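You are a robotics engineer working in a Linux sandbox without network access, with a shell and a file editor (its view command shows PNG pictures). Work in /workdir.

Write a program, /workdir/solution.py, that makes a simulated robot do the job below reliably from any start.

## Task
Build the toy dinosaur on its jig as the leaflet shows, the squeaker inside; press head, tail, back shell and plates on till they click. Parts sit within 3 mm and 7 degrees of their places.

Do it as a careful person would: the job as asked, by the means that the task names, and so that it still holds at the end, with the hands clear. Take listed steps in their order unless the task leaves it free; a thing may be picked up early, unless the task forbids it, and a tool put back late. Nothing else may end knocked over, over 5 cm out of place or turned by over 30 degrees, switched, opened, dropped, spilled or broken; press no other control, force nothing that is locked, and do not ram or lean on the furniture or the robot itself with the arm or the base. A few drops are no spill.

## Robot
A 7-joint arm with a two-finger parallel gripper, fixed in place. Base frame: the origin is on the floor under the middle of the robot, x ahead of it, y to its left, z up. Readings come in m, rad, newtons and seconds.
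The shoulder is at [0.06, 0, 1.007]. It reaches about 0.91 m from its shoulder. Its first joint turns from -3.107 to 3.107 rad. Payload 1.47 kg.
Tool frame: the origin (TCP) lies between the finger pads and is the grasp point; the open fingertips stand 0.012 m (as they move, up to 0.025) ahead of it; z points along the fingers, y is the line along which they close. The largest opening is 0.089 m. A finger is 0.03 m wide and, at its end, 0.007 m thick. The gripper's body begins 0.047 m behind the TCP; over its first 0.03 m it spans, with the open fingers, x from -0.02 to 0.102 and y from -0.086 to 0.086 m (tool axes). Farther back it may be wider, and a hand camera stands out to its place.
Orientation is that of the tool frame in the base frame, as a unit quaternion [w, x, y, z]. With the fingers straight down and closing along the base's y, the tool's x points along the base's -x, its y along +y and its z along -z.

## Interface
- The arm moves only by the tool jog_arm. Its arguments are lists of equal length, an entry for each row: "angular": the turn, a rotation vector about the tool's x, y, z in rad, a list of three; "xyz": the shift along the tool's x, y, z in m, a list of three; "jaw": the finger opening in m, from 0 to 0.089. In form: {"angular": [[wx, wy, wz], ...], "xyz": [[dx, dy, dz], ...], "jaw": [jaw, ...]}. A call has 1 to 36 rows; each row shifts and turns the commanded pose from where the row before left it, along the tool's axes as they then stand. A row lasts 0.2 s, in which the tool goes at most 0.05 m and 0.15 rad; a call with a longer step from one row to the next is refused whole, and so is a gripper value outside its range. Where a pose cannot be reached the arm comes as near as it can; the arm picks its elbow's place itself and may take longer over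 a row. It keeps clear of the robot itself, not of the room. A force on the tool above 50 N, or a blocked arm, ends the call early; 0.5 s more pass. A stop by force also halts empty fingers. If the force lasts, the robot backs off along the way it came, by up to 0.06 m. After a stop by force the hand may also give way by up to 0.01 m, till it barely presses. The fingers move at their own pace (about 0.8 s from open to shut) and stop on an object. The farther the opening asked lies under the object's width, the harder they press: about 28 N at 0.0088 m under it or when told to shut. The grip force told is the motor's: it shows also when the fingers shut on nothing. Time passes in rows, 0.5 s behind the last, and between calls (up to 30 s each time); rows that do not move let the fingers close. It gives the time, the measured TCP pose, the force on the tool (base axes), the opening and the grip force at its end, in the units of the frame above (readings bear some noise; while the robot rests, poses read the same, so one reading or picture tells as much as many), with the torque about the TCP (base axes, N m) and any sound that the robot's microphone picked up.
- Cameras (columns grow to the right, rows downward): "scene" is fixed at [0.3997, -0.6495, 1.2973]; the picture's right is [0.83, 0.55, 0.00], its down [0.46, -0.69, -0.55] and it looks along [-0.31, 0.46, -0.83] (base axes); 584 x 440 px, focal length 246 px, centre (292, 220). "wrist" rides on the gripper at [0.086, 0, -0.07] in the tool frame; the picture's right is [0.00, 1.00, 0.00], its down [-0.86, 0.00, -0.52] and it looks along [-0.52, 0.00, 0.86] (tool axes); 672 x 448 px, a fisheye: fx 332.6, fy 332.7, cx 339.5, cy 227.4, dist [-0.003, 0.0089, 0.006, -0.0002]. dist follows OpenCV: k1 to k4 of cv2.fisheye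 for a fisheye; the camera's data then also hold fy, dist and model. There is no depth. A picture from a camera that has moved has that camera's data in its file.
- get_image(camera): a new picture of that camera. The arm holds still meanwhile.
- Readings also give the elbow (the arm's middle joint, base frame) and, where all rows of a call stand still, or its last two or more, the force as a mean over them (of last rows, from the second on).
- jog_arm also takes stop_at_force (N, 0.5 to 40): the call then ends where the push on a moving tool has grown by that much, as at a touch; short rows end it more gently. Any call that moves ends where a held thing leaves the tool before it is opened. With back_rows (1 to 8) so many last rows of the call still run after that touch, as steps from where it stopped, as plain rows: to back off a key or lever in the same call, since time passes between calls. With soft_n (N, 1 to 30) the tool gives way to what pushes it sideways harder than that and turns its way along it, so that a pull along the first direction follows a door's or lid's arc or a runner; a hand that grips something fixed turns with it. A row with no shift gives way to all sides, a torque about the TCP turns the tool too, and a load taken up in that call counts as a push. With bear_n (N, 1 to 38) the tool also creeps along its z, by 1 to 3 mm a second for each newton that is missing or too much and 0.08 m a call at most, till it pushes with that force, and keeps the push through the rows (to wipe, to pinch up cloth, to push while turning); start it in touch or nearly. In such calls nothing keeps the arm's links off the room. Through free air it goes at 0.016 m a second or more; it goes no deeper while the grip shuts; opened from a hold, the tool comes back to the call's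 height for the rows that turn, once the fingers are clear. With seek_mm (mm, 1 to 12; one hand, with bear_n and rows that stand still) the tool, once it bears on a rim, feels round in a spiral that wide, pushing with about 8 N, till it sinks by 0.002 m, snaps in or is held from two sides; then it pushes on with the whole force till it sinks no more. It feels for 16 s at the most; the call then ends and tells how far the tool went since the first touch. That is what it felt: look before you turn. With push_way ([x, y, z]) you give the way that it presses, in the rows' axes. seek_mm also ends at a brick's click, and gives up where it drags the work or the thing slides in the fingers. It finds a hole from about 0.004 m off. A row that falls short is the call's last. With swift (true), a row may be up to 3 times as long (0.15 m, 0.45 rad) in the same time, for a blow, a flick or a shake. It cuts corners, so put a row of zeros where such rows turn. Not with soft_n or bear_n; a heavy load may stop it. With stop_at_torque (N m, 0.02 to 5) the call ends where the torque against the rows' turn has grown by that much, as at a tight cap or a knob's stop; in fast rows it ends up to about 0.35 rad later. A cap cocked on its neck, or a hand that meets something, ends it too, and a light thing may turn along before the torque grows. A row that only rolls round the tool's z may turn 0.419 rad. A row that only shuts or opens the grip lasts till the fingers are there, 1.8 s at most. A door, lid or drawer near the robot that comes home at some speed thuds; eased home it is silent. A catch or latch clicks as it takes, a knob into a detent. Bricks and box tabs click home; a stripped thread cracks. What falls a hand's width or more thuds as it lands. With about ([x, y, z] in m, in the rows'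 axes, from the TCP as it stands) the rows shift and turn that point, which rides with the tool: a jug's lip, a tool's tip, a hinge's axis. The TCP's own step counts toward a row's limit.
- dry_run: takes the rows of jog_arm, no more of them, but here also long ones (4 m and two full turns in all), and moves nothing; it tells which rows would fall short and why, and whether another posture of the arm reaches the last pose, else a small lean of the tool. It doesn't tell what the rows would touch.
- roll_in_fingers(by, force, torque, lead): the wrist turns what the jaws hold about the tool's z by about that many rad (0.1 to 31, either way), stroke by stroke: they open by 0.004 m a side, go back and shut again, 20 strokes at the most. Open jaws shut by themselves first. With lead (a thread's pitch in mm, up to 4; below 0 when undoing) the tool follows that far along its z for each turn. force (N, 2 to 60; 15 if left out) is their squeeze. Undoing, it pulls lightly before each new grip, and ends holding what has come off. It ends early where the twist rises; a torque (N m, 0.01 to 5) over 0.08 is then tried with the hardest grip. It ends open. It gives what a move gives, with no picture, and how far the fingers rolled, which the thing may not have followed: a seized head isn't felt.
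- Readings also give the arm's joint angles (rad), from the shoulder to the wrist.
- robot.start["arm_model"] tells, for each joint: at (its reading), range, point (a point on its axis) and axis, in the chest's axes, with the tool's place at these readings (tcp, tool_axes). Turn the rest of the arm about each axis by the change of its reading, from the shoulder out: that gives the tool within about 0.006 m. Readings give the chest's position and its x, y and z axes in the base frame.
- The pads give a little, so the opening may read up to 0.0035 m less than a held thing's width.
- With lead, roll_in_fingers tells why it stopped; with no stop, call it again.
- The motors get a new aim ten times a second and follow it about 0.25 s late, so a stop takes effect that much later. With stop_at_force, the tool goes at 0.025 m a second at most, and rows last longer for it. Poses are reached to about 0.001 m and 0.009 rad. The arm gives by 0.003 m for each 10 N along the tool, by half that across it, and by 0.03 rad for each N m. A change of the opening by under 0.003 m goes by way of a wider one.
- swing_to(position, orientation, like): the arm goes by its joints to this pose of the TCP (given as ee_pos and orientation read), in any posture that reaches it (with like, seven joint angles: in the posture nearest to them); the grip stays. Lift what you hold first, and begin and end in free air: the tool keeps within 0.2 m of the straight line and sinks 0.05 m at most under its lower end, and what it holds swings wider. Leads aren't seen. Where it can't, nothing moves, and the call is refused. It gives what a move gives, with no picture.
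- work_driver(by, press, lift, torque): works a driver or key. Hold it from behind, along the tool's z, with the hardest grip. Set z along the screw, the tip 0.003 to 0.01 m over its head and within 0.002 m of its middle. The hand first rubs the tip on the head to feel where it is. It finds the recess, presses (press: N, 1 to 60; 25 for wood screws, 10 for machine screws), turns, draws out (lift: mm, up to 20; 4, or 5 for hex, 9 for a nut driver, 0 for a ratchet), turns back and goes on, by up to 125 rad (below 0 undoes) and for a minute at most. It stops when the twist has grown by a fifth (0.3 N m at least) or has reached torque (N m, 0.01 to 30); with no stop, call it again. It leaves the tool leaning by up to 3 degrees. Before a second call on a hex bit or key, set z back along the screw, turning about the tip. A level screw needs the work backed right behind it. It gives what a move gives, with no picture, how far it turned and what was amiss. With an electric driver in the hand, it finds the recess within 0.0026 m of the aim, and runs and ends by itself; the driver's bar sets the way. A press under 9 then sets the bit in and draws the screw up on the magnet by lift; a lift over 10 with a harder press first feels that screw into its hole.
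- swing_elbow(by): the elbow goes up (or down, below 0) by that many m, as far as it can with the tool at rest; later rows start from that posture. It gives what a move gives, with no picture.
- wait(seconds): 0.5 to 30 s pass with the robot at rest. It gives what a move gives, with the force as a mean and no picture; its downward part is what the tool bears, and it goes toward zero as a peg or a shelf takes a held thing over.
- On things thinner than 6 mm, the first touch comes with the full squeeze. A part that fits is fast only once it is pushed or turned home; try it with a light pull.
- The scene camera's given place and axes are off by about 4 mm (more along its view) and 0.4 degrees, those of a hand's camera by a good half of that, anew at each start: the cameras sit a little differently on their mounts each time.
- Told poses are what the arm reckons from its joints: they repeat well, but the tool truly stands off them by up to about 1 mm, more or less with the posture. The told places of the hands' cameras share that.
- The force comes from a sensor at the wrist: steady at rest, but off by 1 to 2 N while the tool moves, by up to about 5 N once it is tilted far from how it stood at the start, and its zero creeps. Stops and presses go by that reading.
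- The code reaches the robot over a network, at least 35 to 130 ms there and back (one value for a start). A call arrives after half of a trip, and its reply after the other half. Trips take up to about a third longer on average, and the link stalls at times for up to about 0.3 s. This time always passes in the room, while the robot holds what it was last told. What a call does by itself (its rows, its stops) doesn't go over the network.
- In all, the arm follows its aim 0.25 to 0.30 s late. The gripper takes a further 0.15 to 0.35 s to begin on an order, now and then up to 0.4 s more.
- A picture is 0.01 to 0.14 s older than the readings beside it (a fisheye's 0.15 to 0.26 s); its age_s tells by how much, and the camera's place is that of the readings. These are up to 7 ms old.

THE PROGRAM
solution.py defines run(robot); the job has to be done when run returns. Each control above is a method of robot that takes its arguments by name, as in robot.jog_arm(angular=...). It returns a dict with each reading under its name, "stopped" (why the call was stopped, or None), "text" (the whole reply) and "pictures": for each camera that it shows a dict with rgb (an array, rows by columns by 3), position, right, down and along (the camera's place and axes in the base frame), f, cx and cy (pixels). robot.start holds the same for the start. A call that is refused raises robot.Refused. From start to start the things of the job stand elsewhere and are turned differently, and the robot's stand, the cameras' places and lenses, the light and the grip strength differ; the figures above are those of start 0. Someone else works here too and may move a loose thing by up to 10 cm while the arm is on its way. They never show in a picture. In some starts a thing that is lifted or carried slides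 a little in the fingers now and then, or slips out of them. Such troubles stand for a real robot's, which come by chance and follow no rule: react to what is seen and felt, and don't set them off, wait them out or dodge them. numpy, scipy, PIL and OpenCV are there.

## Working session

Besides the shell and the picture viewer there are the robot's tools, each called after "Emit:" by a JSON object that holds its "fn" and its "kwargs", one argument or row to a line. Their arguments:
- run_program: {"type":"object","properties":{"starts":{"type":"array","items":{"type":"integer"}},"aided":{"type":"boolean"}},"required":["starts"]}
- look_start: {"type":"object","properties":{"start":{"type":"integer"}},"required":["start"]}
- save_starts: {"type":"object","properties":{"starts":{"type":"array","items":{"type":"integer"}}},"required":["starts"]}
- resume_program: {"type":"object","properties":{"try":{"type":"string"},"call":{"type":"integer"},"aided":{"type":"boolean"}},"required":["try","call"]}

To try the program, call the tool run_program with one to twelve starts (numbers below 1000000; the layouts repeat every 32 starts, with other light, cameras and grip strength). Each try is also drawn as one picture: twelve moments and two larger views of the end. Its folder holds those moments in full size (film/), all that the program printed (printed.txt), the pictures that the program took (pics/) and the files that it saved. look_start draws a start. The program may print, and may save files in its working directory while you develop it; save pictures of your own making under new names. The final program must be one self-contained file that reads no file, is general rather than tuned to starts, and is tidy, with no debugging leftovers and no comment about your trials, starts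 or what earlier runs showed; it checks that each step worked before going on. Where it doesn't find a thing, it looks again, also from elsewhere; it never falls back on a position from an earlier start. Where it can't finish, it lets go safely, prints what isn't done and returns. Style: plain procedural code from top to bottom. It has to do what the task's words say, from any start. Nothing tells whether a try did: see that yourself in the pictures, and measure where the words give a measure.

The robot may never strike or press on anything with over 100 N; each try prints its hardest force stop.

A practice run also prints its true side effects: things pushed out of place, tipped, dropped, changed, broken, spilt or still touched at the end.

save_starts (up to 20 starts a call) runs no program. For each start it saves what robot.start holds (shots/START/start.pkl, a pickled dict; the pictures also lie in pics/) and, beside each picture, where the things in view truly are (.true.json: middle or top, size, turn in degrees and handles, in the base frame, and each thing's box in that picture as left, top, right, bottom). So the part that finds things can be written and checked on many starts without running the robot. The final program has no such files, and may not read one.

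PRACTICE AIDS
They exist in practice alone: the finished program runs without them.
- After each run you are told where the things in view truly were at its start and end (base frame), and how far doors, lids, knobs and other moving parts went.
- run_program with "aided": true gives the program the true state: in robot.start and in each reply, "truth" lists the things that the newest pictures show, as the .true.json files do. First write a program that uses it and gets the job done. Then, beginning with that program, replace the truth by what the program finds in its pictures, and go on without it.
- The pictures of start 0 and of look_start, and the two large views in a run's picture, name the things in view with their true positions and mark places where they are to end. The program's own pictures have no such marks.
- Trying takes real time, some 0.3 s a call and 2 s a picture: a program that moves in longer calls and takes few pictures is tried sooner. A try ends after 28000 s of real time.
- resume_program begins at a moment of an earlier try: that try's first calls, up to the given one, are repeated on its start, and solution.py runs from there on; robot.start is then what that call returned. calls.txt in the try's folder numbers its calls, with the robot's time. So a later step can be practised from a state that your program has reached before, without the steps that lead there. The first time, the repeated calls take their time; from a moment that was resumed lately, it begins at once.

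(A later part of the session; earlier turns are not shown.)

Emit:
{"fn": "run_program", "kwargs": {
  "starts": [542,543,544,545,546,547,548,549,550,551,552,553]
}}

```text
start 542: the program ran to its end; ended at 806 s after 578 calls; force stops 0; side effects: none; picture: runs/052_start542/film.png
truly, at the start (base frame, m): figure jig middle [0.375, -0.074, 0.75], turned 86.0 degrees; cream belly shell middle [0.405, 0.193, 0.763], turned -130.0 degrees; dinosaur leg middle [0.498, -0.519, 0.754], turned 30.0 degrees; dinosaur leg middle [0.452, -0.45, 0.76], turned 175.0 degrees; dinosaur leg middle [0.556, -0.115, 0.754], turned 93.0 degrees; dinosaur leg middle [0.403, -0.21, 0.754], turned -66.0 degrees; black squeaker middle [0.332, -0.361, 0.752], turned -37.0 degrees; dinosaur head middle [0.598, -0.033, 0.755], turned 64.0 degrees; dinosaur tail middle [0.476, 0.071, 0.759], turned -160.0 degrees; teal back shell middle [0.653, 0.243, 0.761], turned 110.0 degrees; small red back plate middle [0.581, -0.201, 0.754], turned 108.0 degrees; medium red back plate middle [0.62, -0.146, 0.758], turned -99.0 degrees; large red back plate middle [0.518, -0.355, 0.769], turned -90.0 degrees; medium red back plate middle [0.436, -0.585, 0.758], turned -137.0 degrees; small red back plate middle [0.477, -0.414, 0.76], turned 104.0 degrees; tray of dinosaur shells middle [0.454, 0.195, 0.747], turned -90.0 degrees
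truly, at the end (base frame, m): figure jig middle [0.375, -0.074, 0.75], turned 86.0 degrees; cream belly shell middle [0.375, -0.074, 0.791], turned 86.0 degrees; dinosaur leg middle [0.388, -0.109, 0.768], turned 66.0 degrees; dinosaur leg middle [0.357, -0.107, 0.768], turned 104.0 degrees; dinosaur leg middle [0.396, -0.042, 0.768], turned -42.0 degrees; dinosaur head middle [0.37, -0.146, 0.809], turned 85.0 degrees; dinosaur tail middle [0.38, 0.001, 0.809], turned 86.0 degrees; teal back shell middle [0.375, -0.074, 0.824], turned 86.0 degrees; small red back plate middle [0.372, -0.118, 0.847], turned -94.0 degrees; medium red back plate middle [0.377, -0.051, 0.853], turned 86.0 degrees; large red back plate middle [0.375, -0.074, 0.856], turned 86.0 degrees; medium red back plate middle [0.374, -0.097, 0.853], turned -94.0 degrees; small red back plate middle [0.378, -0.031, 0.847], turned 86.0 degrees; dinosaur leaflet middle [0.788, -0.131, 0.873], turned -84.0 degrees; white parts board middle [0.459, -0.355, 0.749], turned -90.0 degrees
The dinosaur is built.

start 543: the program ran to its end; ended at 912 s after 651 calls; force stops 0; side effects: none; picture: runs/052_start543/film.png
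truly, at the start (base frame, m): figure jig middle [0.474, 0.3, 0.75], turned -55.0 degrees; cream belly shell middle [0.19, 0.404, 0.759], turned 134.0 degrees; dinosaur leg middle [0.539, 0.08, 0.754], turned -63.0 degrees; dinosaur leg middle [0.688, 0.344, 0.754], turned 128.0 degrees; dinosaur leg middle [0.808, 0.146, 0.754], turned -130.0 degrees; dinosaur leg middle [0.377, 0.237, 0.754], turned 135.0 degrees; black squeaker middle [0.612, 0.169, 0.758], turned -40.0 degrees; dinosaur head middle [0.258, 0.758, 0.755], turned -74.0 degrees; dinosaur tail middle [0.279, 0.283, 0.755], turned 114.0 degrees; teal back shell middle [0.455, 0.534, 0.761], turned 140.0 degrees; small red back plate middle [0.698, 0.295, 0.754], turned 89.0 degrees; medium red back plate middle [0.492, 0.419, 0.758], turned -130.0 degrees; large red back plate middle [0.688, 0.186, 0.769], turned -45.0 degrees; medium red back plate middle [0.905, 0.079, 0.758], turned 57.0 degrees; small red back plate middle [0.694, 0.114, 0.76], turned 94.0 degrees; white parts board middle [0.647, 0.145, 0.749], turned -45.0 degrees
truly, at the end (base frame, m): figure jig middle [0.474, 0.3, 0.75], turned -55.0 degrees; cream belly shell middle [0.474, 0.299, 0.791], turned -55.0 degrees; dinosaur head middle [0.431, 0.358, 0.809], turned -54.0 degrees; dinosaur tail middle [0.517, 0.238, 0.809], turned -55.0 degrees; teal back shell middle [0.474, 0.3, 0.824], turned 126.0 degrees; small red back plate middle [0.499, 0.264, 0.847], turned 127.0 degrees; medium red back plate middle [0.46, 0.318, 0.853], turned 125.0 degrees; large red back plate middle [0.474, 0.3, 0.856], turned -53.0 degrees; medium red back plate middle [0.487, 0.281, 0.853], turned 125.0 degrees; small red back plate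 middle [0.448, 0.335, 0.847], turned -53.0 degrees; white parts board middle [0.647, 0.145, 0.749], turned -45.0 degrees
The medium plate has slipped out of the fingers.
The dinosaur is built.

start 544: the program ran to its end; ended at 880 s after 601 calls; force stops 0; side effects: none; picture: runs/052_start544/film.png
truly, at the start (base frame, m): figure jig middle [0.41, -0.195, 0.75], turned -90.0 degrees; cream belly shell middle [0.378, 0.177, 0.763], turned -81.0 degrees; dinosaur leg middle [0.54, -0.151, 0.754], turned 140.0 degrees; dinosaur leg middle [0.293, -0.297, 0.754], turned -76.0 degrees; dinosaur leg middle [0.583, -0.644, 0.754], turned -153.0 degrees; dinosaur leg middle [0.254, -0.251, 0.754], turned 8.0 degrees; black squeaker middle [0.442, -0.589, 0.752], turned 140.0 degrees; dinosaur head middle [0.291, -0.127, 0.755], turned -153.0 degrees; dinosaur tail middle [0.254, 0.135, 0.755], turned 116.0 degrees; teal back shell middle [0.46, 0.187, 0.765], turned -87.0 degrees; small red back plate middle [0.493, -0.255, 0.754], turned -90.0 degrees; medium red back plate middle [0.492, -0.303, 0.758], turned -144.0 degrees; large red back plate middle [0.468, -0.455, 0.769], turned -90.0 degrees; medium red back plate middle [0.619, -0.431, 0.758], turned -116.0 degrees; small red back plate middle [0.565, -0.57, 0.754], turned -137.0 degrees; dinosaur leaflet middle [0.69, -0.146, 0.873], turned -93.0 degrees
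truly, at the end (base frame, m): figure jig middle [0.41, -0.195, 0.75], turned -90.0 degrees; cream belly shell middle [0.41, -0.195, 0.791], turned -90.0 degrees; dinosaur leg middle [0.394, -0.161, 0.768], turned 23.0 degrees; dinosaur head middle [0.41, -0.122, 0.809], turned -90.0 degrees; dinosaur tail middle [0.41, -0.27, 0.809], turned -90.0 degrees; teal back shell middle [0.41, -0.194, 0.824], turned 90.0 degrees; small red back plate middle [0.409, -0.15, 0.847], turned 91.0 degrees; medium red back plate middle [0.41, -0.171, 0.853], turned 91.0 degrees; large red back plate middle [0.41, -0.194, 0.856], turned -90.0 degrees; medium red back plate middle [0.41, -0.217, 0.853], turned -90.0 degrees; small red back plate middle [0.41, -0.238, 0.847], turned -90.0 degrees; dinosaur leaflet middle [0.69, -0.146, 0.873], turned -93.0 degrees; white parts board middle [0.41, -0.455, 0.749], turned -90.0 degrees
The dinosaur is built.

start 545: the program ran to its end; ended at 949 s after 644 calls; force stops 0; side effects: none; picture: runs/052_start545/film.png
truly, at the start (base frame, m): figure jig middle [0.534, 0.187, 0.75], turned -45.0 degrees; cream belly shell middle [0.263, 0.519, 0.763], turned -177.0 degrees; dinosaur leg middle [0.63, 0.322, 0.754], turned 19.0 degrees; dinosaur leg middle [0.758, 0.219, 0.754], turned 110.0 degrees; dinosaur leg middle [0.472, 0.118, 0.754], turned 139.0 degrees; dinosaur leg middle [0.785, 0.064, 0.757], turned -125.0 degrees; black squeaker middle [0.48, 0.023, 0.752], turned 19.0 degrees; dinosaur head middle [0.359, 0.44, 0.759], turned -18.0 degrees; dinosaur tail middle [0.452, 0.33, 0.759], turned -88.0 degrees; teal back shell middle [0.284, 0.234, 0.761], turned 105.0 degrees; small red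 back plate middle [0.658, 0.127, 0.754], turned -113.0 degrees; medium red back plate middle [0.626, 0.379, 0.758], turned -176.0 degrees; medium red back plate middle [0.761, -0.134, 0.745], turned 45.0 degrees; small red back plate middle [0.885, -0.057, 0.754], turned 46.0 degrees; white parts board middle [0.717, -0.006, 0.749], turned -44.0 degrees
truly, at the end (base frame, m): figure jig middle [0.534, 0.187, 0.75], turned -45.0 degrees; cream belly shell middle [0.535, 0.187, 0.791], turned -45.0 degrees; dinosaur head middle [0.483, 0.239, 0.809], turned -45.0 degrees; dinosaur tail middle [0.588, 0.134, 0.809], turned -45.0 degrees; teal back shell middle [0.535, 0.188, 0.824], turned 135.0 degrees; small red back plate middle [0.504, 0.219, 0.847], turned -45.0 degrees; medium red back plate middle [0.551, 0.171, 0.853], turned 133.0 degrees; large red back plate middle [0.535, 0.188, 0.856], turned -45.0 degrees; medium red back plate middle [0.518, 0.204, 0.853], turned 134.0 degrees; small red back plate middle [0.566, 0.156, 0.847], turned 136.0 degrees; tray of dinosaur shells middle [0.355, 0.388, 0.747], turned -46.0 degrees
The dinosaur is built.

start 546: the program ran to its end; ended at 966 s after 646 calls; force stops 0; side effects: none; picture: runs/052_start546/film.png
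truly, at the start (base frame, m): figure jig middle [0.46, -0.045, 0.75], turned -90.0 degrees; cream belly shell middle [0.437, 0.279, 0.763], turned 161.0 degrees; dinosaur leg middle [0.547, 0.022, 0.754], turned -151.0 degrees; dinosaur leg middle [0.352, -0.128, 0.754], turned -90.0 degrees; dinosaur leg middle [0.63, -0.508, 0.754], turned -161.0 degrees; dinosaur leg middle [0.557, -0.282, 0.757], turned 141.0 degrees; black squeaker middle [0.63, -0.23, 0.752], turned 173.0 degrees; dinosaur head middle [0.333, -0.017, 0.755], turned 65.0 degrees; dinosaur tail middle [0.623, 0.354, 0.755], turned -37.0 degrees; teal back shell middle [0.31, 0.127, 0.761], turned -54.0 degrees; small red back plate middle [0.429, -0.236, 0.76], turned -177.0 degrees; medium red back plate middle [0.572, -0.091, 0.758], turned 145.0 degrees; large red back plate middle [0.518, -0.305, 0.769], turned -90.0 degrees; medium red back plate middle [0.542, -0.376, 0.764], turned -54.0 degrees; small red back plate middle [0.561, -0.521, 0.754], turned -35.0 degrees; white parts board middle [0.46, -0.305, 0.749], turned -90.0 degrees
truly, at the end (base frame, m): figure jig middle [0.46, -0.045, 0.75], turned -90.0 degrees; cream belly shell middle [0.46, -0.045, 0.791], turned -90.0 degrees; dinosaur leg middle [0.479, -0.079, 0.768], turned -79.0 degrees; dinosaur leg middle [0.441, -0.079, 0.768], turned 165.0 degrees; dinosaur head middle [0.46, 0.028, 0.809], turned -91.0 degrees; dinosaur tail middle [0.459, -0.12, 0.809], turned -91.0 degrees; teal back shell middle [0.46, -0.044, 0.824], turned 89.0 degrees; small red back plate middle [0.46, 0.0, 0.847], turned 89.0 degrees; medium red back plate middle [0.46, -0.067, 0.853], turned 88.0 degrees; large red back plate middle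 [0.46, -0.044, 0.856], turned -91.0 degrees; medium red back plate middle [0.46, -0.021, 0.853], turned -92.0 degrees; small red back plate middle [0.459, -0.088, 0.847], turned 89.0 degrees; dinosaur leaflet middle [0.774, -0.036, 0.873], turned -92.0 degrees; white parts board middle [0.46, -0.305, 0.749], turned -90.0 degrees
The leg has slipped out of the fingers.
The dinosaur is built.

start 547: the program ran to its end; ended at 835 s after 617 calls; force stops 0; side effects: none; picture: runs/052_start547/film.png
truly, at the start (base frame, m): figure jig middle [0.363, 0.291, 0.75], turned 133.0 degrees; cream belly shell middle [0.055, 0.568, 0.763], turned -108.0 degrees; dinosaur leg middle [0.528, 0.099, 0.76], turned -33.0 degrees; dinosaur leg middle [0.56, 0.353, 0.754], turned -42.0 degrees; dinosaur leg middle [0.387, 0.39, 0.754], turned 125.0 degrees; dinosaur leg middle [0.469, 0.341, 0.754], turned -69.0 degrees; black squeaker middle [0.746, 0.005, 0.752], turned -165.0 degrees; dinosaur head middle [0.455, 0.509, 0.755], turned 98.0 degrees; dinosaur tail middle [0.365, 0.565, 0.755], turned -94.0 degrees; teal back shell middle [0.272, 0.663, 0.761], turned 115.0 degrees; small red back plate middle [0.496, 0.309, 0.754], turned -148.0 degrees; medium red back plate middle [0.639, 0.374, 0.758], turned -109.0 degrees; large red back plate middle [0.617, 0.186, 0.769], turned -45.0 degrees; medium red back plate middle [0.776, 0.095, 0.758], turned 177.0 degrees; small red back plate middle [0.582, -0.043, 0.747], turned -110.0 degrees; white parts board middle [0.576, 0.145, 0.749], turned -45.0 degrees
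truly, at the end (base frame, m): figure jig middle [0.363, 0.291, 0.75], turned 133.0 degrees; cream belly shell middle [0.363, 0.291, 0.791], turned 133.0 degrees; dinosaur leg middle [0.354, 0.328, 0.768], turned -58.0 degrees; dinosaur head middle [0.413, 0.238, 0.809], turned 133.0 degrees; dinosaur tail middle [0.312, 0.345, 0.809], turned 134.0 degrees; teal back shell middle [0.364, 0.29, 0.824], turned 133.0 degrees; small red back plate middle [0.334, 0.322, 0.847], turned -47.0 degrees; medium red back plate middle [0.348, 0.307, 0.853], turned 133.0 degrees; large red back plate middle [0.364, 0.29, 0.856], turned 133.0 degrees; medium red back plate middle [0.379, 0.273, 0.853], turned -48.0 degrees; small red back plate middle [0.394, 0.258, 0.847], turned -47.0 degrees; white parts board middle [0.576, 0.145, 0.749], turned -45.0 degrees
The dinosaur is built.

start 548: the program ran to its end; ended at 953 s after 616 calls; force stops 0; side effects: none; picture: runs/052_start548/film.png
truly, at the start (base frame, m): figure jig middle [0.389, -0.254, 0.75], turned -178.0 degrees; cream belly shell middle [0.339, 0.047, 0.763], turned -100.0 degrees; dinosaur leg middle [0.573, -0.17, 0.754], turned 138.0 degrees; dinosaur leg middle [0.381, -0.347, 0.754], turned -139.0 degrees; dinosaur leg middle [0.359, -0.617, 0.754], turned 142.0 degrees; dinosaur leg middle [0.556, -0.499, 0.757], turned -52.0 degrees; black squeaker middle [0.425, -0.46, 0.758], turned -89.0 degrees; dinosaur head middle [0.476, -0.023, 0.759], turned 60.0 degrees; dinosaur tail middle [0.583, -0.034, 0.755], turned -89.0 degrees; teal back shell middle [0.484, 0.109, 0.765], turned -107.0 degrees; small red back plate middle [0.579, -0.226, 0.754], turned -67.0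 degrees; medium red back plate middle [0.636, -0.414, 0.758], turned -163.0 degrees; large red back plate middle [0.518, -0.505, 0.769], turned -90.0 degrees; medium red back plate middle [0.456, -0.5, 0.764], turned 32.0 degrees; small red back plate middle [0.638, -0.626, 0.754], turned 153.0 degrees; white parts board middle [0.46, -0.505, 0.749], turned -90.0 degrees
truly, at the end (base frame, m): figure jig middle [0.389, -0.254, 0.75], turned -178.0 degrees; cream belly shell middle [0.389, -0.254, 0.791], turned -178.0 degrees; dinosaur leg middle [0.356, -0.274, 0.768], turned 95.0 degrees; dinosaur leg middle [0.424, -0.269, 0.768], turned -167.0 degrees; dinosaur head middle [0.462, -0.251, 0.809], turned -178.0 degrees; dinosaur tail middle [0.314, -0.256, 0.809], turned -179.0 degrees; teal back shell middle [0.39, -0.254, 0.824], turned -178.0 degrees; small red back plate middle [0.346, -0.255, 0.847], turned 2.0 degrees; medium red back plate middle [0.413, -0.253, 0.853], turned -176.0 degrees; large red back plate middle [0.39, -0.254, 0.856], turned -178.0 degrees; medium red back plate middle [0.367, -0.254, 0.853], turned -177.0 degrees; small red back plate middle [0.434, -0.253, 0.847], turned 0.0 degrees; white parts board middle [0.46, -0.505, 0.749], turned -90.0 degrees
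The dinosaur is built.

start 549: the program ran to its end; ended at 1052 s after 752 calls; force stops 0; side effects: none; picture: runs/052_start549/film.png
truly, at the start (base frame, m): figure jig middle [0.428, 0.293, 0.75], turned -45.0 degrees; cream belly shell middle [0.174, 0.387, 0.763], turned -106.0 degrees; dinosaur leg middle [0.707, 0.218, 0.754], turned 106.0 degrees; dinosaur leg middle [0.652, 0.271, 0.754], turned 137.0 degrees; dinosaur leg middle [0.491, 0.369, 0.754], turned 95.0 degrees; dinosaur leg middle [0.552, 0.331, 0.754], turned 31.0 degrees; black squeaker middle [0.67, 0.192, 0.755], turned 36.0 degrees; dinosaur head middle [0.35, 0.161, 0.755], turned 156.0 degrees; dinosaur tail middle [0.269, 0.235, 0.755], turned 99.0 degrees; teal back shell middle [0.177, 0.568, 0.765], turned -43.0 degrees; small red back plate middle [0.524, 0.213, 0.754], turned -119.0 degrees; medium red back plate middle [0.58, 0.267, 0.758], turned 107.0 degrees; large red back plate middle [0.653, 0.15, 0.769], turned -45.0 degrees; medium red back plate middle [0.713, -0.021, 0.758], turned 138.0 degrees; small red back plate middle [0.88, 0.093, 0.754], turned -80.0 degrees; white parts board middle [0.612, 0.109, 0.749], turned -45.0 degrees
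truly, at the end (base frame, m): figure jig middle [0.428, 0.293, 0.75], turned -45.0 degrees; cream belly shell middle [0.428, 0.294, 0.791], turned -45.0 degrees; dinosaur leg middle [0.415, 0.329, 0.768], turned -162.0 degrees; dinosaur head middle [0.376, 0.345, 0.809], turned -44.0 degrees; dinosaur tail middle [0.481, 0.241, 0.809], turned -45.0 degrees; teal back shell middle [0.427, 0.294, 0.824], turned -45.0 degrees; small red back plate middle [0.458, 0.263, 0.847], turned 135.0 degrees; medium red back plate middle [0.444, 0.278, 0.853], turned -46.0 degrees; large red back plate middle [0.427, 0.294, 0.856], turned -45.0 degrees; medium red back plate middle [0.411, 0.31, 0.853], turned 136.0 degrees; small red back plate middle [0.396, 0.325, 0.847], turned 136.0 degrees; white parts board middle [0.617, 0.112, 0.749], turned -44.0 degrees
The dinosaur is built.

start 550: the program ran to its end; ended at 1148 s after 772 calls; force stops 0; side effects: none; picture: runs/052_start550/film.png
truly, at the start (base frame, m): figure jig middle [0.502, -0.045, 0.75], turned -172.0 degrees; cream belly shell middle [0.351, 0.291, 0.762], turned -110.0 degrees; dinosaur leg middle [0.334, -0.46, 0.754], turned 145.0 degrees; dinosaur leg middle [0.587, -0.4, 0.754], turned -59.0 degrees; dinosaur leg middle [0.487, -0.177, 0.754], turned 18.0 degrees; dinosaur leg middle [0.572, -0.346, 0.754], turned -27.0 degrees; black squeaker middle [0.478, -0.306, 0.758], turned -170.0 degrees; dinosaur head middle [0.32, -0.171, 0.755], turned 134.0 degrees; dinosaur tail middle [0.313, 0.135, 0.755], turned -70.0 degrees; teal back shell middle [0.614, 0.231, 0.761], turned 96.0 degrees; small red back plate middle [0.423, -0.203, 0.754], turned 104.0 degrees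; medium red back plate middle [0.323, -0.28, 0.758], turned -128.0 degrees; large red back plate middle [0.518, -0.355, 0.769], turned -90.0 degrees; medium red back plate middle [0.395, -0.516, 0.758], turned -133.0 degrees; small red back plate middle [0.512, -0.537, 0.754], turned 25.0 degrees; tray of dinosaur shells middle [0.46, 0.195, 0.747], turned -90.0 degrees
truly, at the end (base frame, m): figure jig middle [0.502, -0.045, 0.75], turned -172.0 degrees; cream belly shell middle [0.501, -0.045, 0.791], turned -171.0 degrees; dinosaur leg middle [0.537, -0.055, 0.768], turned -156.0 degrees; dinosaur leg middle [0.471, -0.069, 0.768], turned -68.0 degrees; dinosaur head middle [0.573, -0.034, 0.809], turned -171.0 degrees; dinosaur tail middle [0.427, -0.056, 0.809], turned -171.0 degrees; teal back shell middle [0.501, -0.045, 0.824], turned 9.0 degrees; small red back plate middle [0.458, -0.052, 0.847], turned -172.0 degrees; medium red back plate middle [0.479, -0.049, 0.853], turned 9.0 degrees; large red back plate middle [0.501, -0.045, 0.856], turned 7.0 degrees; medium red back plate middle [0.524, -0.042, 0.853], turned 9.0 degrees; small red back plate middle [0.545, -0.039, 0.847], turned -172.0 degrees; tray of dinosaur shells middle [0.46, 0.195, 0.747], turned -90.0 degrees; dinosaur leaflet middle [0.808, -0.126, 0.873], turned -80.0 degrees
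The small plate has slipped out of the fingers.
The small plate has slipped out of the fingers.
The dinosaur is built.

start 551: the program ran to its end; ended at 916 s after 630 calls; force stops 0; side effects: none; picture: runs/052_start551/film.png
truly, at the start (base frame, m): figure jig middle [0.46, -0.195, 0.75], turned -90.0 degrees; cream belly shell middle [0.347, -0.027, 0.762], turned -173.0 degrees; dinosaur leg middle [0.577, -0.316, 0.754], turned -105.0 degrees; dinosaur leg middle [0.606, -0.548, 0.754], turned 104.0 degrees; dinosaur leg middle [0.346, -0.288, 0.754], turned 96.0 degrees; dinosaur leg middle [0.45, -0.588, 0.754], turned 59.0 degrees; black squeaker middle [0.343, -0.134, 0.752], turned -158.0 degrees; dinosaur head middle [0.311, 0.075, 0.755], turned -82.0 degrees; dinosaur tail middle [0.653, 0.287, 0.755], turned 122.0 degrees; teal back shell middle [0.497, 0.021, 0.766], turned -177.0 degrees; small red back plate middle [0.562, -0.398, 0.754], turned -90.0 degrees; medium red back plate middle [0.528, -0.324, 0.758], turned 151.0 degrees; large red back plate middle [0.518, -0.455, 0.769], turned -90.0 degrees; medium red back plate middle [0.673, -0.587, 0.758], turned -174.0 degrees; small red back plate middle [0.374, -0.633, 0.754], turned 137.0 degrees; white parts board middle [0.46, -0.455, 0.749], turned -90.0 degrees
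truly, at the end (base frame, m): figure jig middle [0.46, -0.195, 0.75], turned -90.0 degrees; cream belly shell middle [0.46, -0.195, 0.791], turned -90.0 degrees; dinosaur head middle [0.46, -0.122, 0.809], turned -89.0 degrees; dinosaur tail middle [0.46, -0.27, 0.809], turned -90.0 degrees; teal back shell middle [0.46, -0.194, 0.824], turned 90.0 degrees; small red back plate middle [0.46, -0.238, 0.847], turned -90.0 degrees; medium red back plate middle [0.46, -0.217, 0.853], turned 91.0 degrees; large red back plate middle [0.46, -0.194, 0.856], turned -90.0 degrees; medium red back plate middle [0.46, -0.171, 0.853], turned 89.0 degrees; small red back plate middle [0.46, -0.15, 0.847], turned 89.0 degrees; dinosaur leaflet middle [0.736, -0.177, 0.873], turned -97.0 degrees; white parts board middle [0.46, -0.455, 0.749], turned -90.0 degrees
The dinosaur is built.

start 552: the program ran to its end; ended at 971 s after 598 calls; force stops 0; side effects: none; picture: runs/052_start552/film.png
truly, at the start (base frame, m): figure jig middle [0.527, 0.307, 0.75], turned -87.0 degrees; cream belly shell middle [0.375, 0.219, 0.759], turned 142.0 degrees; dinosaur leg middle [0.635, -0.015, 0.751], turned -46.0 degrees; dinosaur leg middle [0.879, 0.005, 0.754], turned -51.0 degrees; dinosaur leg middle [0.551, 0.067, 0.751], turned 135.0 degrees; dinosaur leg middle [0.506, 0.101, 0.754], turned 4.0 degrees; black squeaker middle [0.649, -0.061, 0.752], turned -49.0 degrees; dinosaur head middle [0.274, 0.319, 0.755], turned 176.0 degrees; dinosaur tail middle [0.49, 0.551, 0.755], turned 150.0 degrees; teal back shell middle [0.211, 0.575, 0.765], turned 84.0 degrees; small red back plate middle [0.724, 0.267, 0.754], turned 33.0 degrees; medium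 red back plate middle [0.67, 0.367, 0.758], turned -77.0 degrees; large red back plate middle [0.723, 0.15, 0.769], turned -45.0 degrees; medium red back plate middle [0.799, 0.05, 0.758], turned -32.0 degrees; small red back plate middle [0.852, 0.168, 0.754], turned -67.0 degrees; tray of dinosaur shells middle [0.271, 0.54, 0.747], turned -42.0 degrees
truly, at the end (base frame, m): figure jig middle [0.527, 0.307, 0.75], turned -87.0 degrees; cream belly shell middle [0.527, 0.308, 0.791], turned -87.0 degrees; dinosaur leg middle [0.51, 0.341, 0.768], turned -47.0 degrees; dinosaur leg middle [0.51, 0.273, 0.768], turned -161.0 degrees; dinosaur head middle [0.523, 0.38, 0.809], turned -87.0 degrees; dinosaur tail middle [0.532, 0.233, 0.809], turned -86.0 degrees; teal back shell middle [0.527, 0.308, 0.824], turned 93.0 degrees; small red back plate middle [0.524, 0.352, 0.847], turned -86.0 degrees; medium red back plate middle [0.529, 0.285, 0.853], turned -86.0 degrees; large red back plate middle [0.527, 0.308, 0.856], turned -87.0 degrees; medium red back plate middle [0.526, 0.331, 0.853], turned 94.0 degrees; small red back plate middle [0.53, 0.264, 0.847], turned -87.0 degrees
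The dinosaur is built.

start 553: the program ran to its end; ended at 903 s after 643 calls; force stops 0; side effects: none; picture: runs/052_start553/film.png
truly, at the start (base frame, m): figure jig middle [0.481, 0.307, 0.75], turned 89.0 degrees; cream belly shell middle [0.092, 0.48, 0.759], turned 136.0 degrees; dinosaur leg middle [0.819, 0.005, 0.754], turned -32.0 degrees; dinosaur leg middle [0.732, 0.094, 0.76], turned -116.0 degrees; dinosaur leg middle [0.808, 0.24, 0.754], turned 77.0 degrees; dinosaur leg middle [0.68, -0.041, 0.754], turned 141.0 degrees; black squeaker middle [0.841, 0.141, 0.752], turned -66.0 degrees; dinosaur head middle [0.165, 0.543, 0.759], turned -43.0 degrees; dinosaur tail middle [0.456, 0.546, 0.755], turned 86.0 degrees; teal back shell middle [0.243, 0.609, 0.765], turned -48.0 degrees; medium red back plate middle [0.61, 0.232, 0.764], turned -18.0 degrees; large red back plate middle [0.688, 0.186, 0.769], turned -45.0 degrees; medium red back plate middle [0.657, 0.115, 0.764], turned -121.0 degrees; small red back plate middle [0.699, 0.06, 0.76], turned 71.0 degrees; white parts board middle [0.647, 0.145, 0.749], turned -45.0 degrees
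truly, at the end (base frame, m): figure jig middle [0.481, 0.307, 0.75], turned 89.0 degrees; cream belly shell middle [0.481, 0.307, 0.791], turned 89.0 degrees; dinosaur leg middle [0.462, 0.341, 0.768], turned -18.0 degrees; dinosaur leg middle [0.465, 0.273, 0.768], turned -136.0 degrees; dinosaur head middle [0.48, 0.234, 0.81], turned 89.0 degrees; dinosaur tail middle [0.482, 0.381, 0.809], turned 89.0 degrees; teal back shell middle [0.481, 0.306, 0.824], turned -91.0 degrees; small red back plate middle [0.48, 0.262, 0.847], turned -92.0 degrees; medium red back plate middle [0.48, 0.283, 0.853], turned 89.0 degrees; large red back plate middle [0.481, 0.306, 0.856], turned 88.0 degrees; medium red back plate middle [0.481, 0.329, 0.853], turned -91.0 degrees; small red back plate middle [0.481, 0.35, 0.847], turned 89.0 degrees; white parts board middle [0.647, 0.145, 0.749], turned -45.0 degrees
The dinosaur is built.
```

View /workdir/runs/052_start550/film.png

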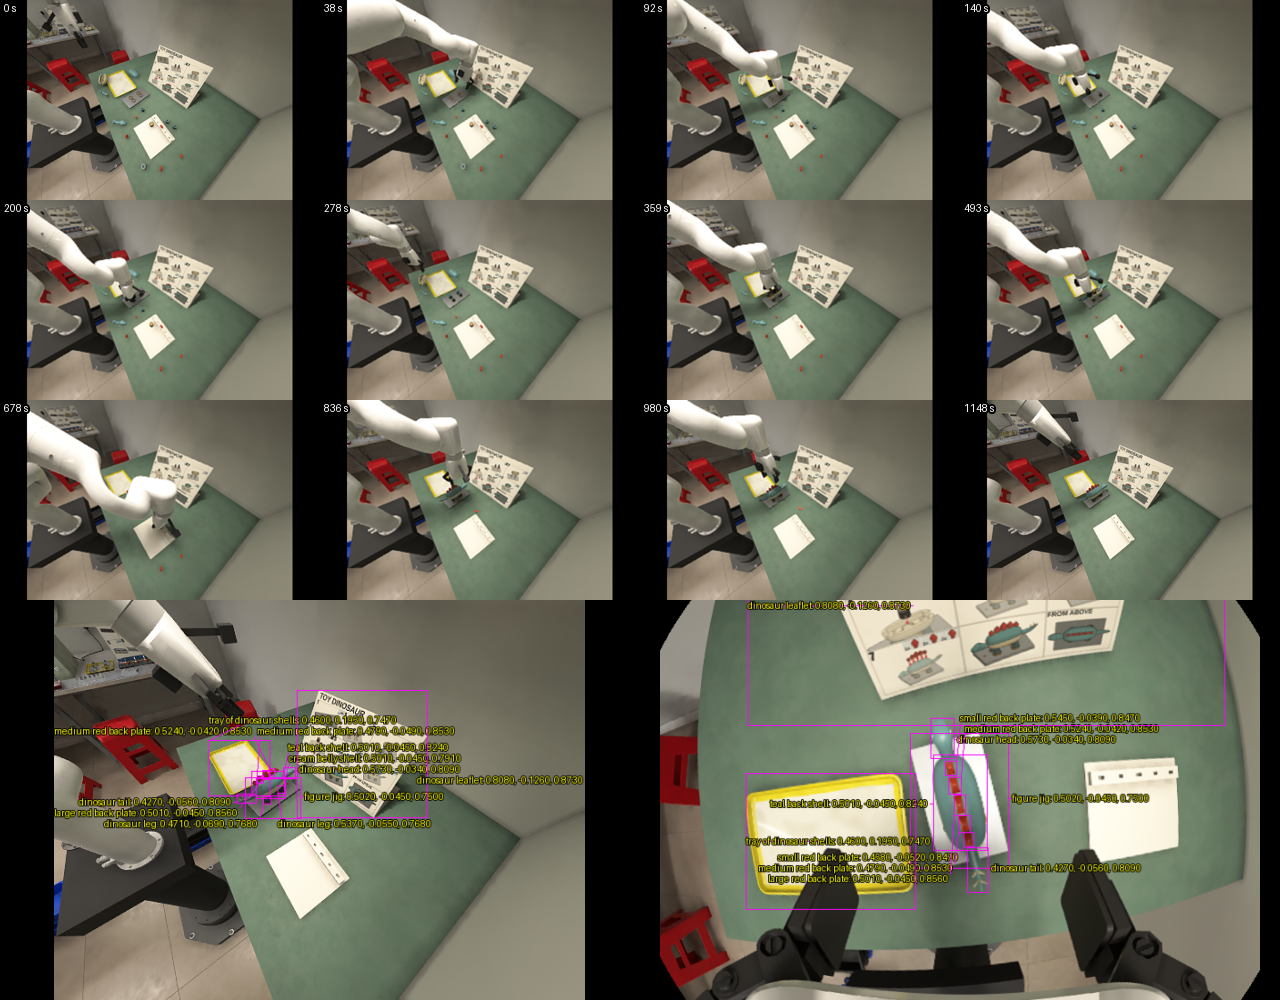

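```bash
cd /workdir && python - <<'E'
import re
src=open('/tmp/ends.py').read()
new='''D={
542:[(375,-74,86),(375,-74,791,86),(370,-146,809,85),(380,1,809,86),(375,-74,824,86),(372,-118,847,-94),(377,-51,853,86),(375,-74,856,86),(374,-97,853,-94),(378,-31,847,86)],
543:[(474,300,-55),(474,299,791,-55),(431,358,809,-54),(517,238,809,-55),(474,300,824,126),(499,264,847,127),(460,318,853,125),(474,300,856,-53),(487,281,853,125),(448,335,847,-53)],
544:[(410,-195,-90),(410,-195,791,-90),(410,-122,809,-90),(410,-270,809,-90),(410,-194,824,90),(409,-150,847,91),(410,-171,853,91),(410,-194,856,-90),(410,-217,853,-90),(410,-238,847,-90)],
545:[(534,187,-45),(535,187,791,-45),(483,239,809,-45),(588,134,809,-45),(535,188,824,135),(504,219,847,-45),(551,171,853,133),(535,188,856,-45),(518,204,853,134),(566,156,847,136)],
546:[(460,-45,-90),(460,-45,791,-90),(460,28,809,-91),(459,-120,809,-91),(460,-44,824,89),(460,0,847,89),(460,-67,853,88),(460,-44,856,-91),(460,-21,853,-92),(459,-88,847,89)],
547:[(363,291,133),(363,291,791,133),(413,238,809,133),(312,345,809,134),(364,290,824,133),(334,322,847,-47),(348,307,853,133),(364,290,856,133),(379,273,853,-48),(394,258,847,-47)],
548:[(389,-254,-178),(389,-254,791,-178),(462,-251,809,-178),(314,-256,809,-179),(390,-254,824,-178),(346,-255,847,2),(413,-253,853,-176),(390,-254,856,-178),(367,-254,853,-177),(434,-253,847,0)],
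549:[(428,293,-45),(428,294,791,-45),(376,345,809,-44),(481,241,809,-45),(427,294,824,-45),(458,263,847,135),(444,278,853,-46),(427,294,856,-45),(411,310,853,136),(396,325,847,136)],
550:[(502,-45,-172),(501,-45,791,-171),(573,-34,809,-171),(427,-56,809,-171),(501,-45,824,9),(458,-52,847,-172),(479,-49,853,9),(501,-45,856,7),(524,-42,853,9),(545,-39,847,-172)],
551:[(460,-195,-90),(460,-195,791,-90),(460,-122,809,-89),(460,-270,809,-90),(460,-194,824,90),(460,-238,847,-90),(460,-217,853,91),(460,-194,856,-90),(460,-171,853,89),(460,-150,847,89)],
552:[(527,307,-87),(527,308,791,-87),(523,380,809,-87),(532,233,809,-86),(527,308,824,93),(524,352,847,-86),(529,285,853,-86),(527,308,856,-87),(526,331,853,94),(530,264,847,-87)],
553:[(481,307,89),(481,307,791,89),(480,234,810,89),(482,381,809,89),(481,306,824,-91),(480,262,847,-92),(480,283,853,89),(481,306,856,88),(481,329,853,-91),(481,350,847,89)],
}
'''
exec(re.sub(r'D=\{.*?\n\}\n',new,src,flags=re.S))
E
cmp solution.py runs/052_start553/solution.py && echo "file unchanged"; grep -c slipped runs/05[12]_start*/printed.txt | grep -v ':0'
```

```text
542 worst mm 0.9 deg 1
543 worst mm 2.0 deg 2
544 worst mm 1.5 deg 1
545 worst mm 1.4 deg 2
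546 worst mm 1.5 deg 2
547 worst mm 1.7 deg 1
548 worst mm 1.5 deg 2
549 worst mm 1.6 deg 1
550 worst mm 1.3 deg 1
551 worst mm 1.5 deg 1
552 worst mm 1.5 deg 1
553 worst mm 1.6 deg 1
file unchanged
runs/051_start535/printed.txt:3
runs/051_start541/printed.txt:1
runs/052_start543/printed.txt:1
runs/052_start546/printed.txt:1
runs/052_start550/printed.txt:2
```

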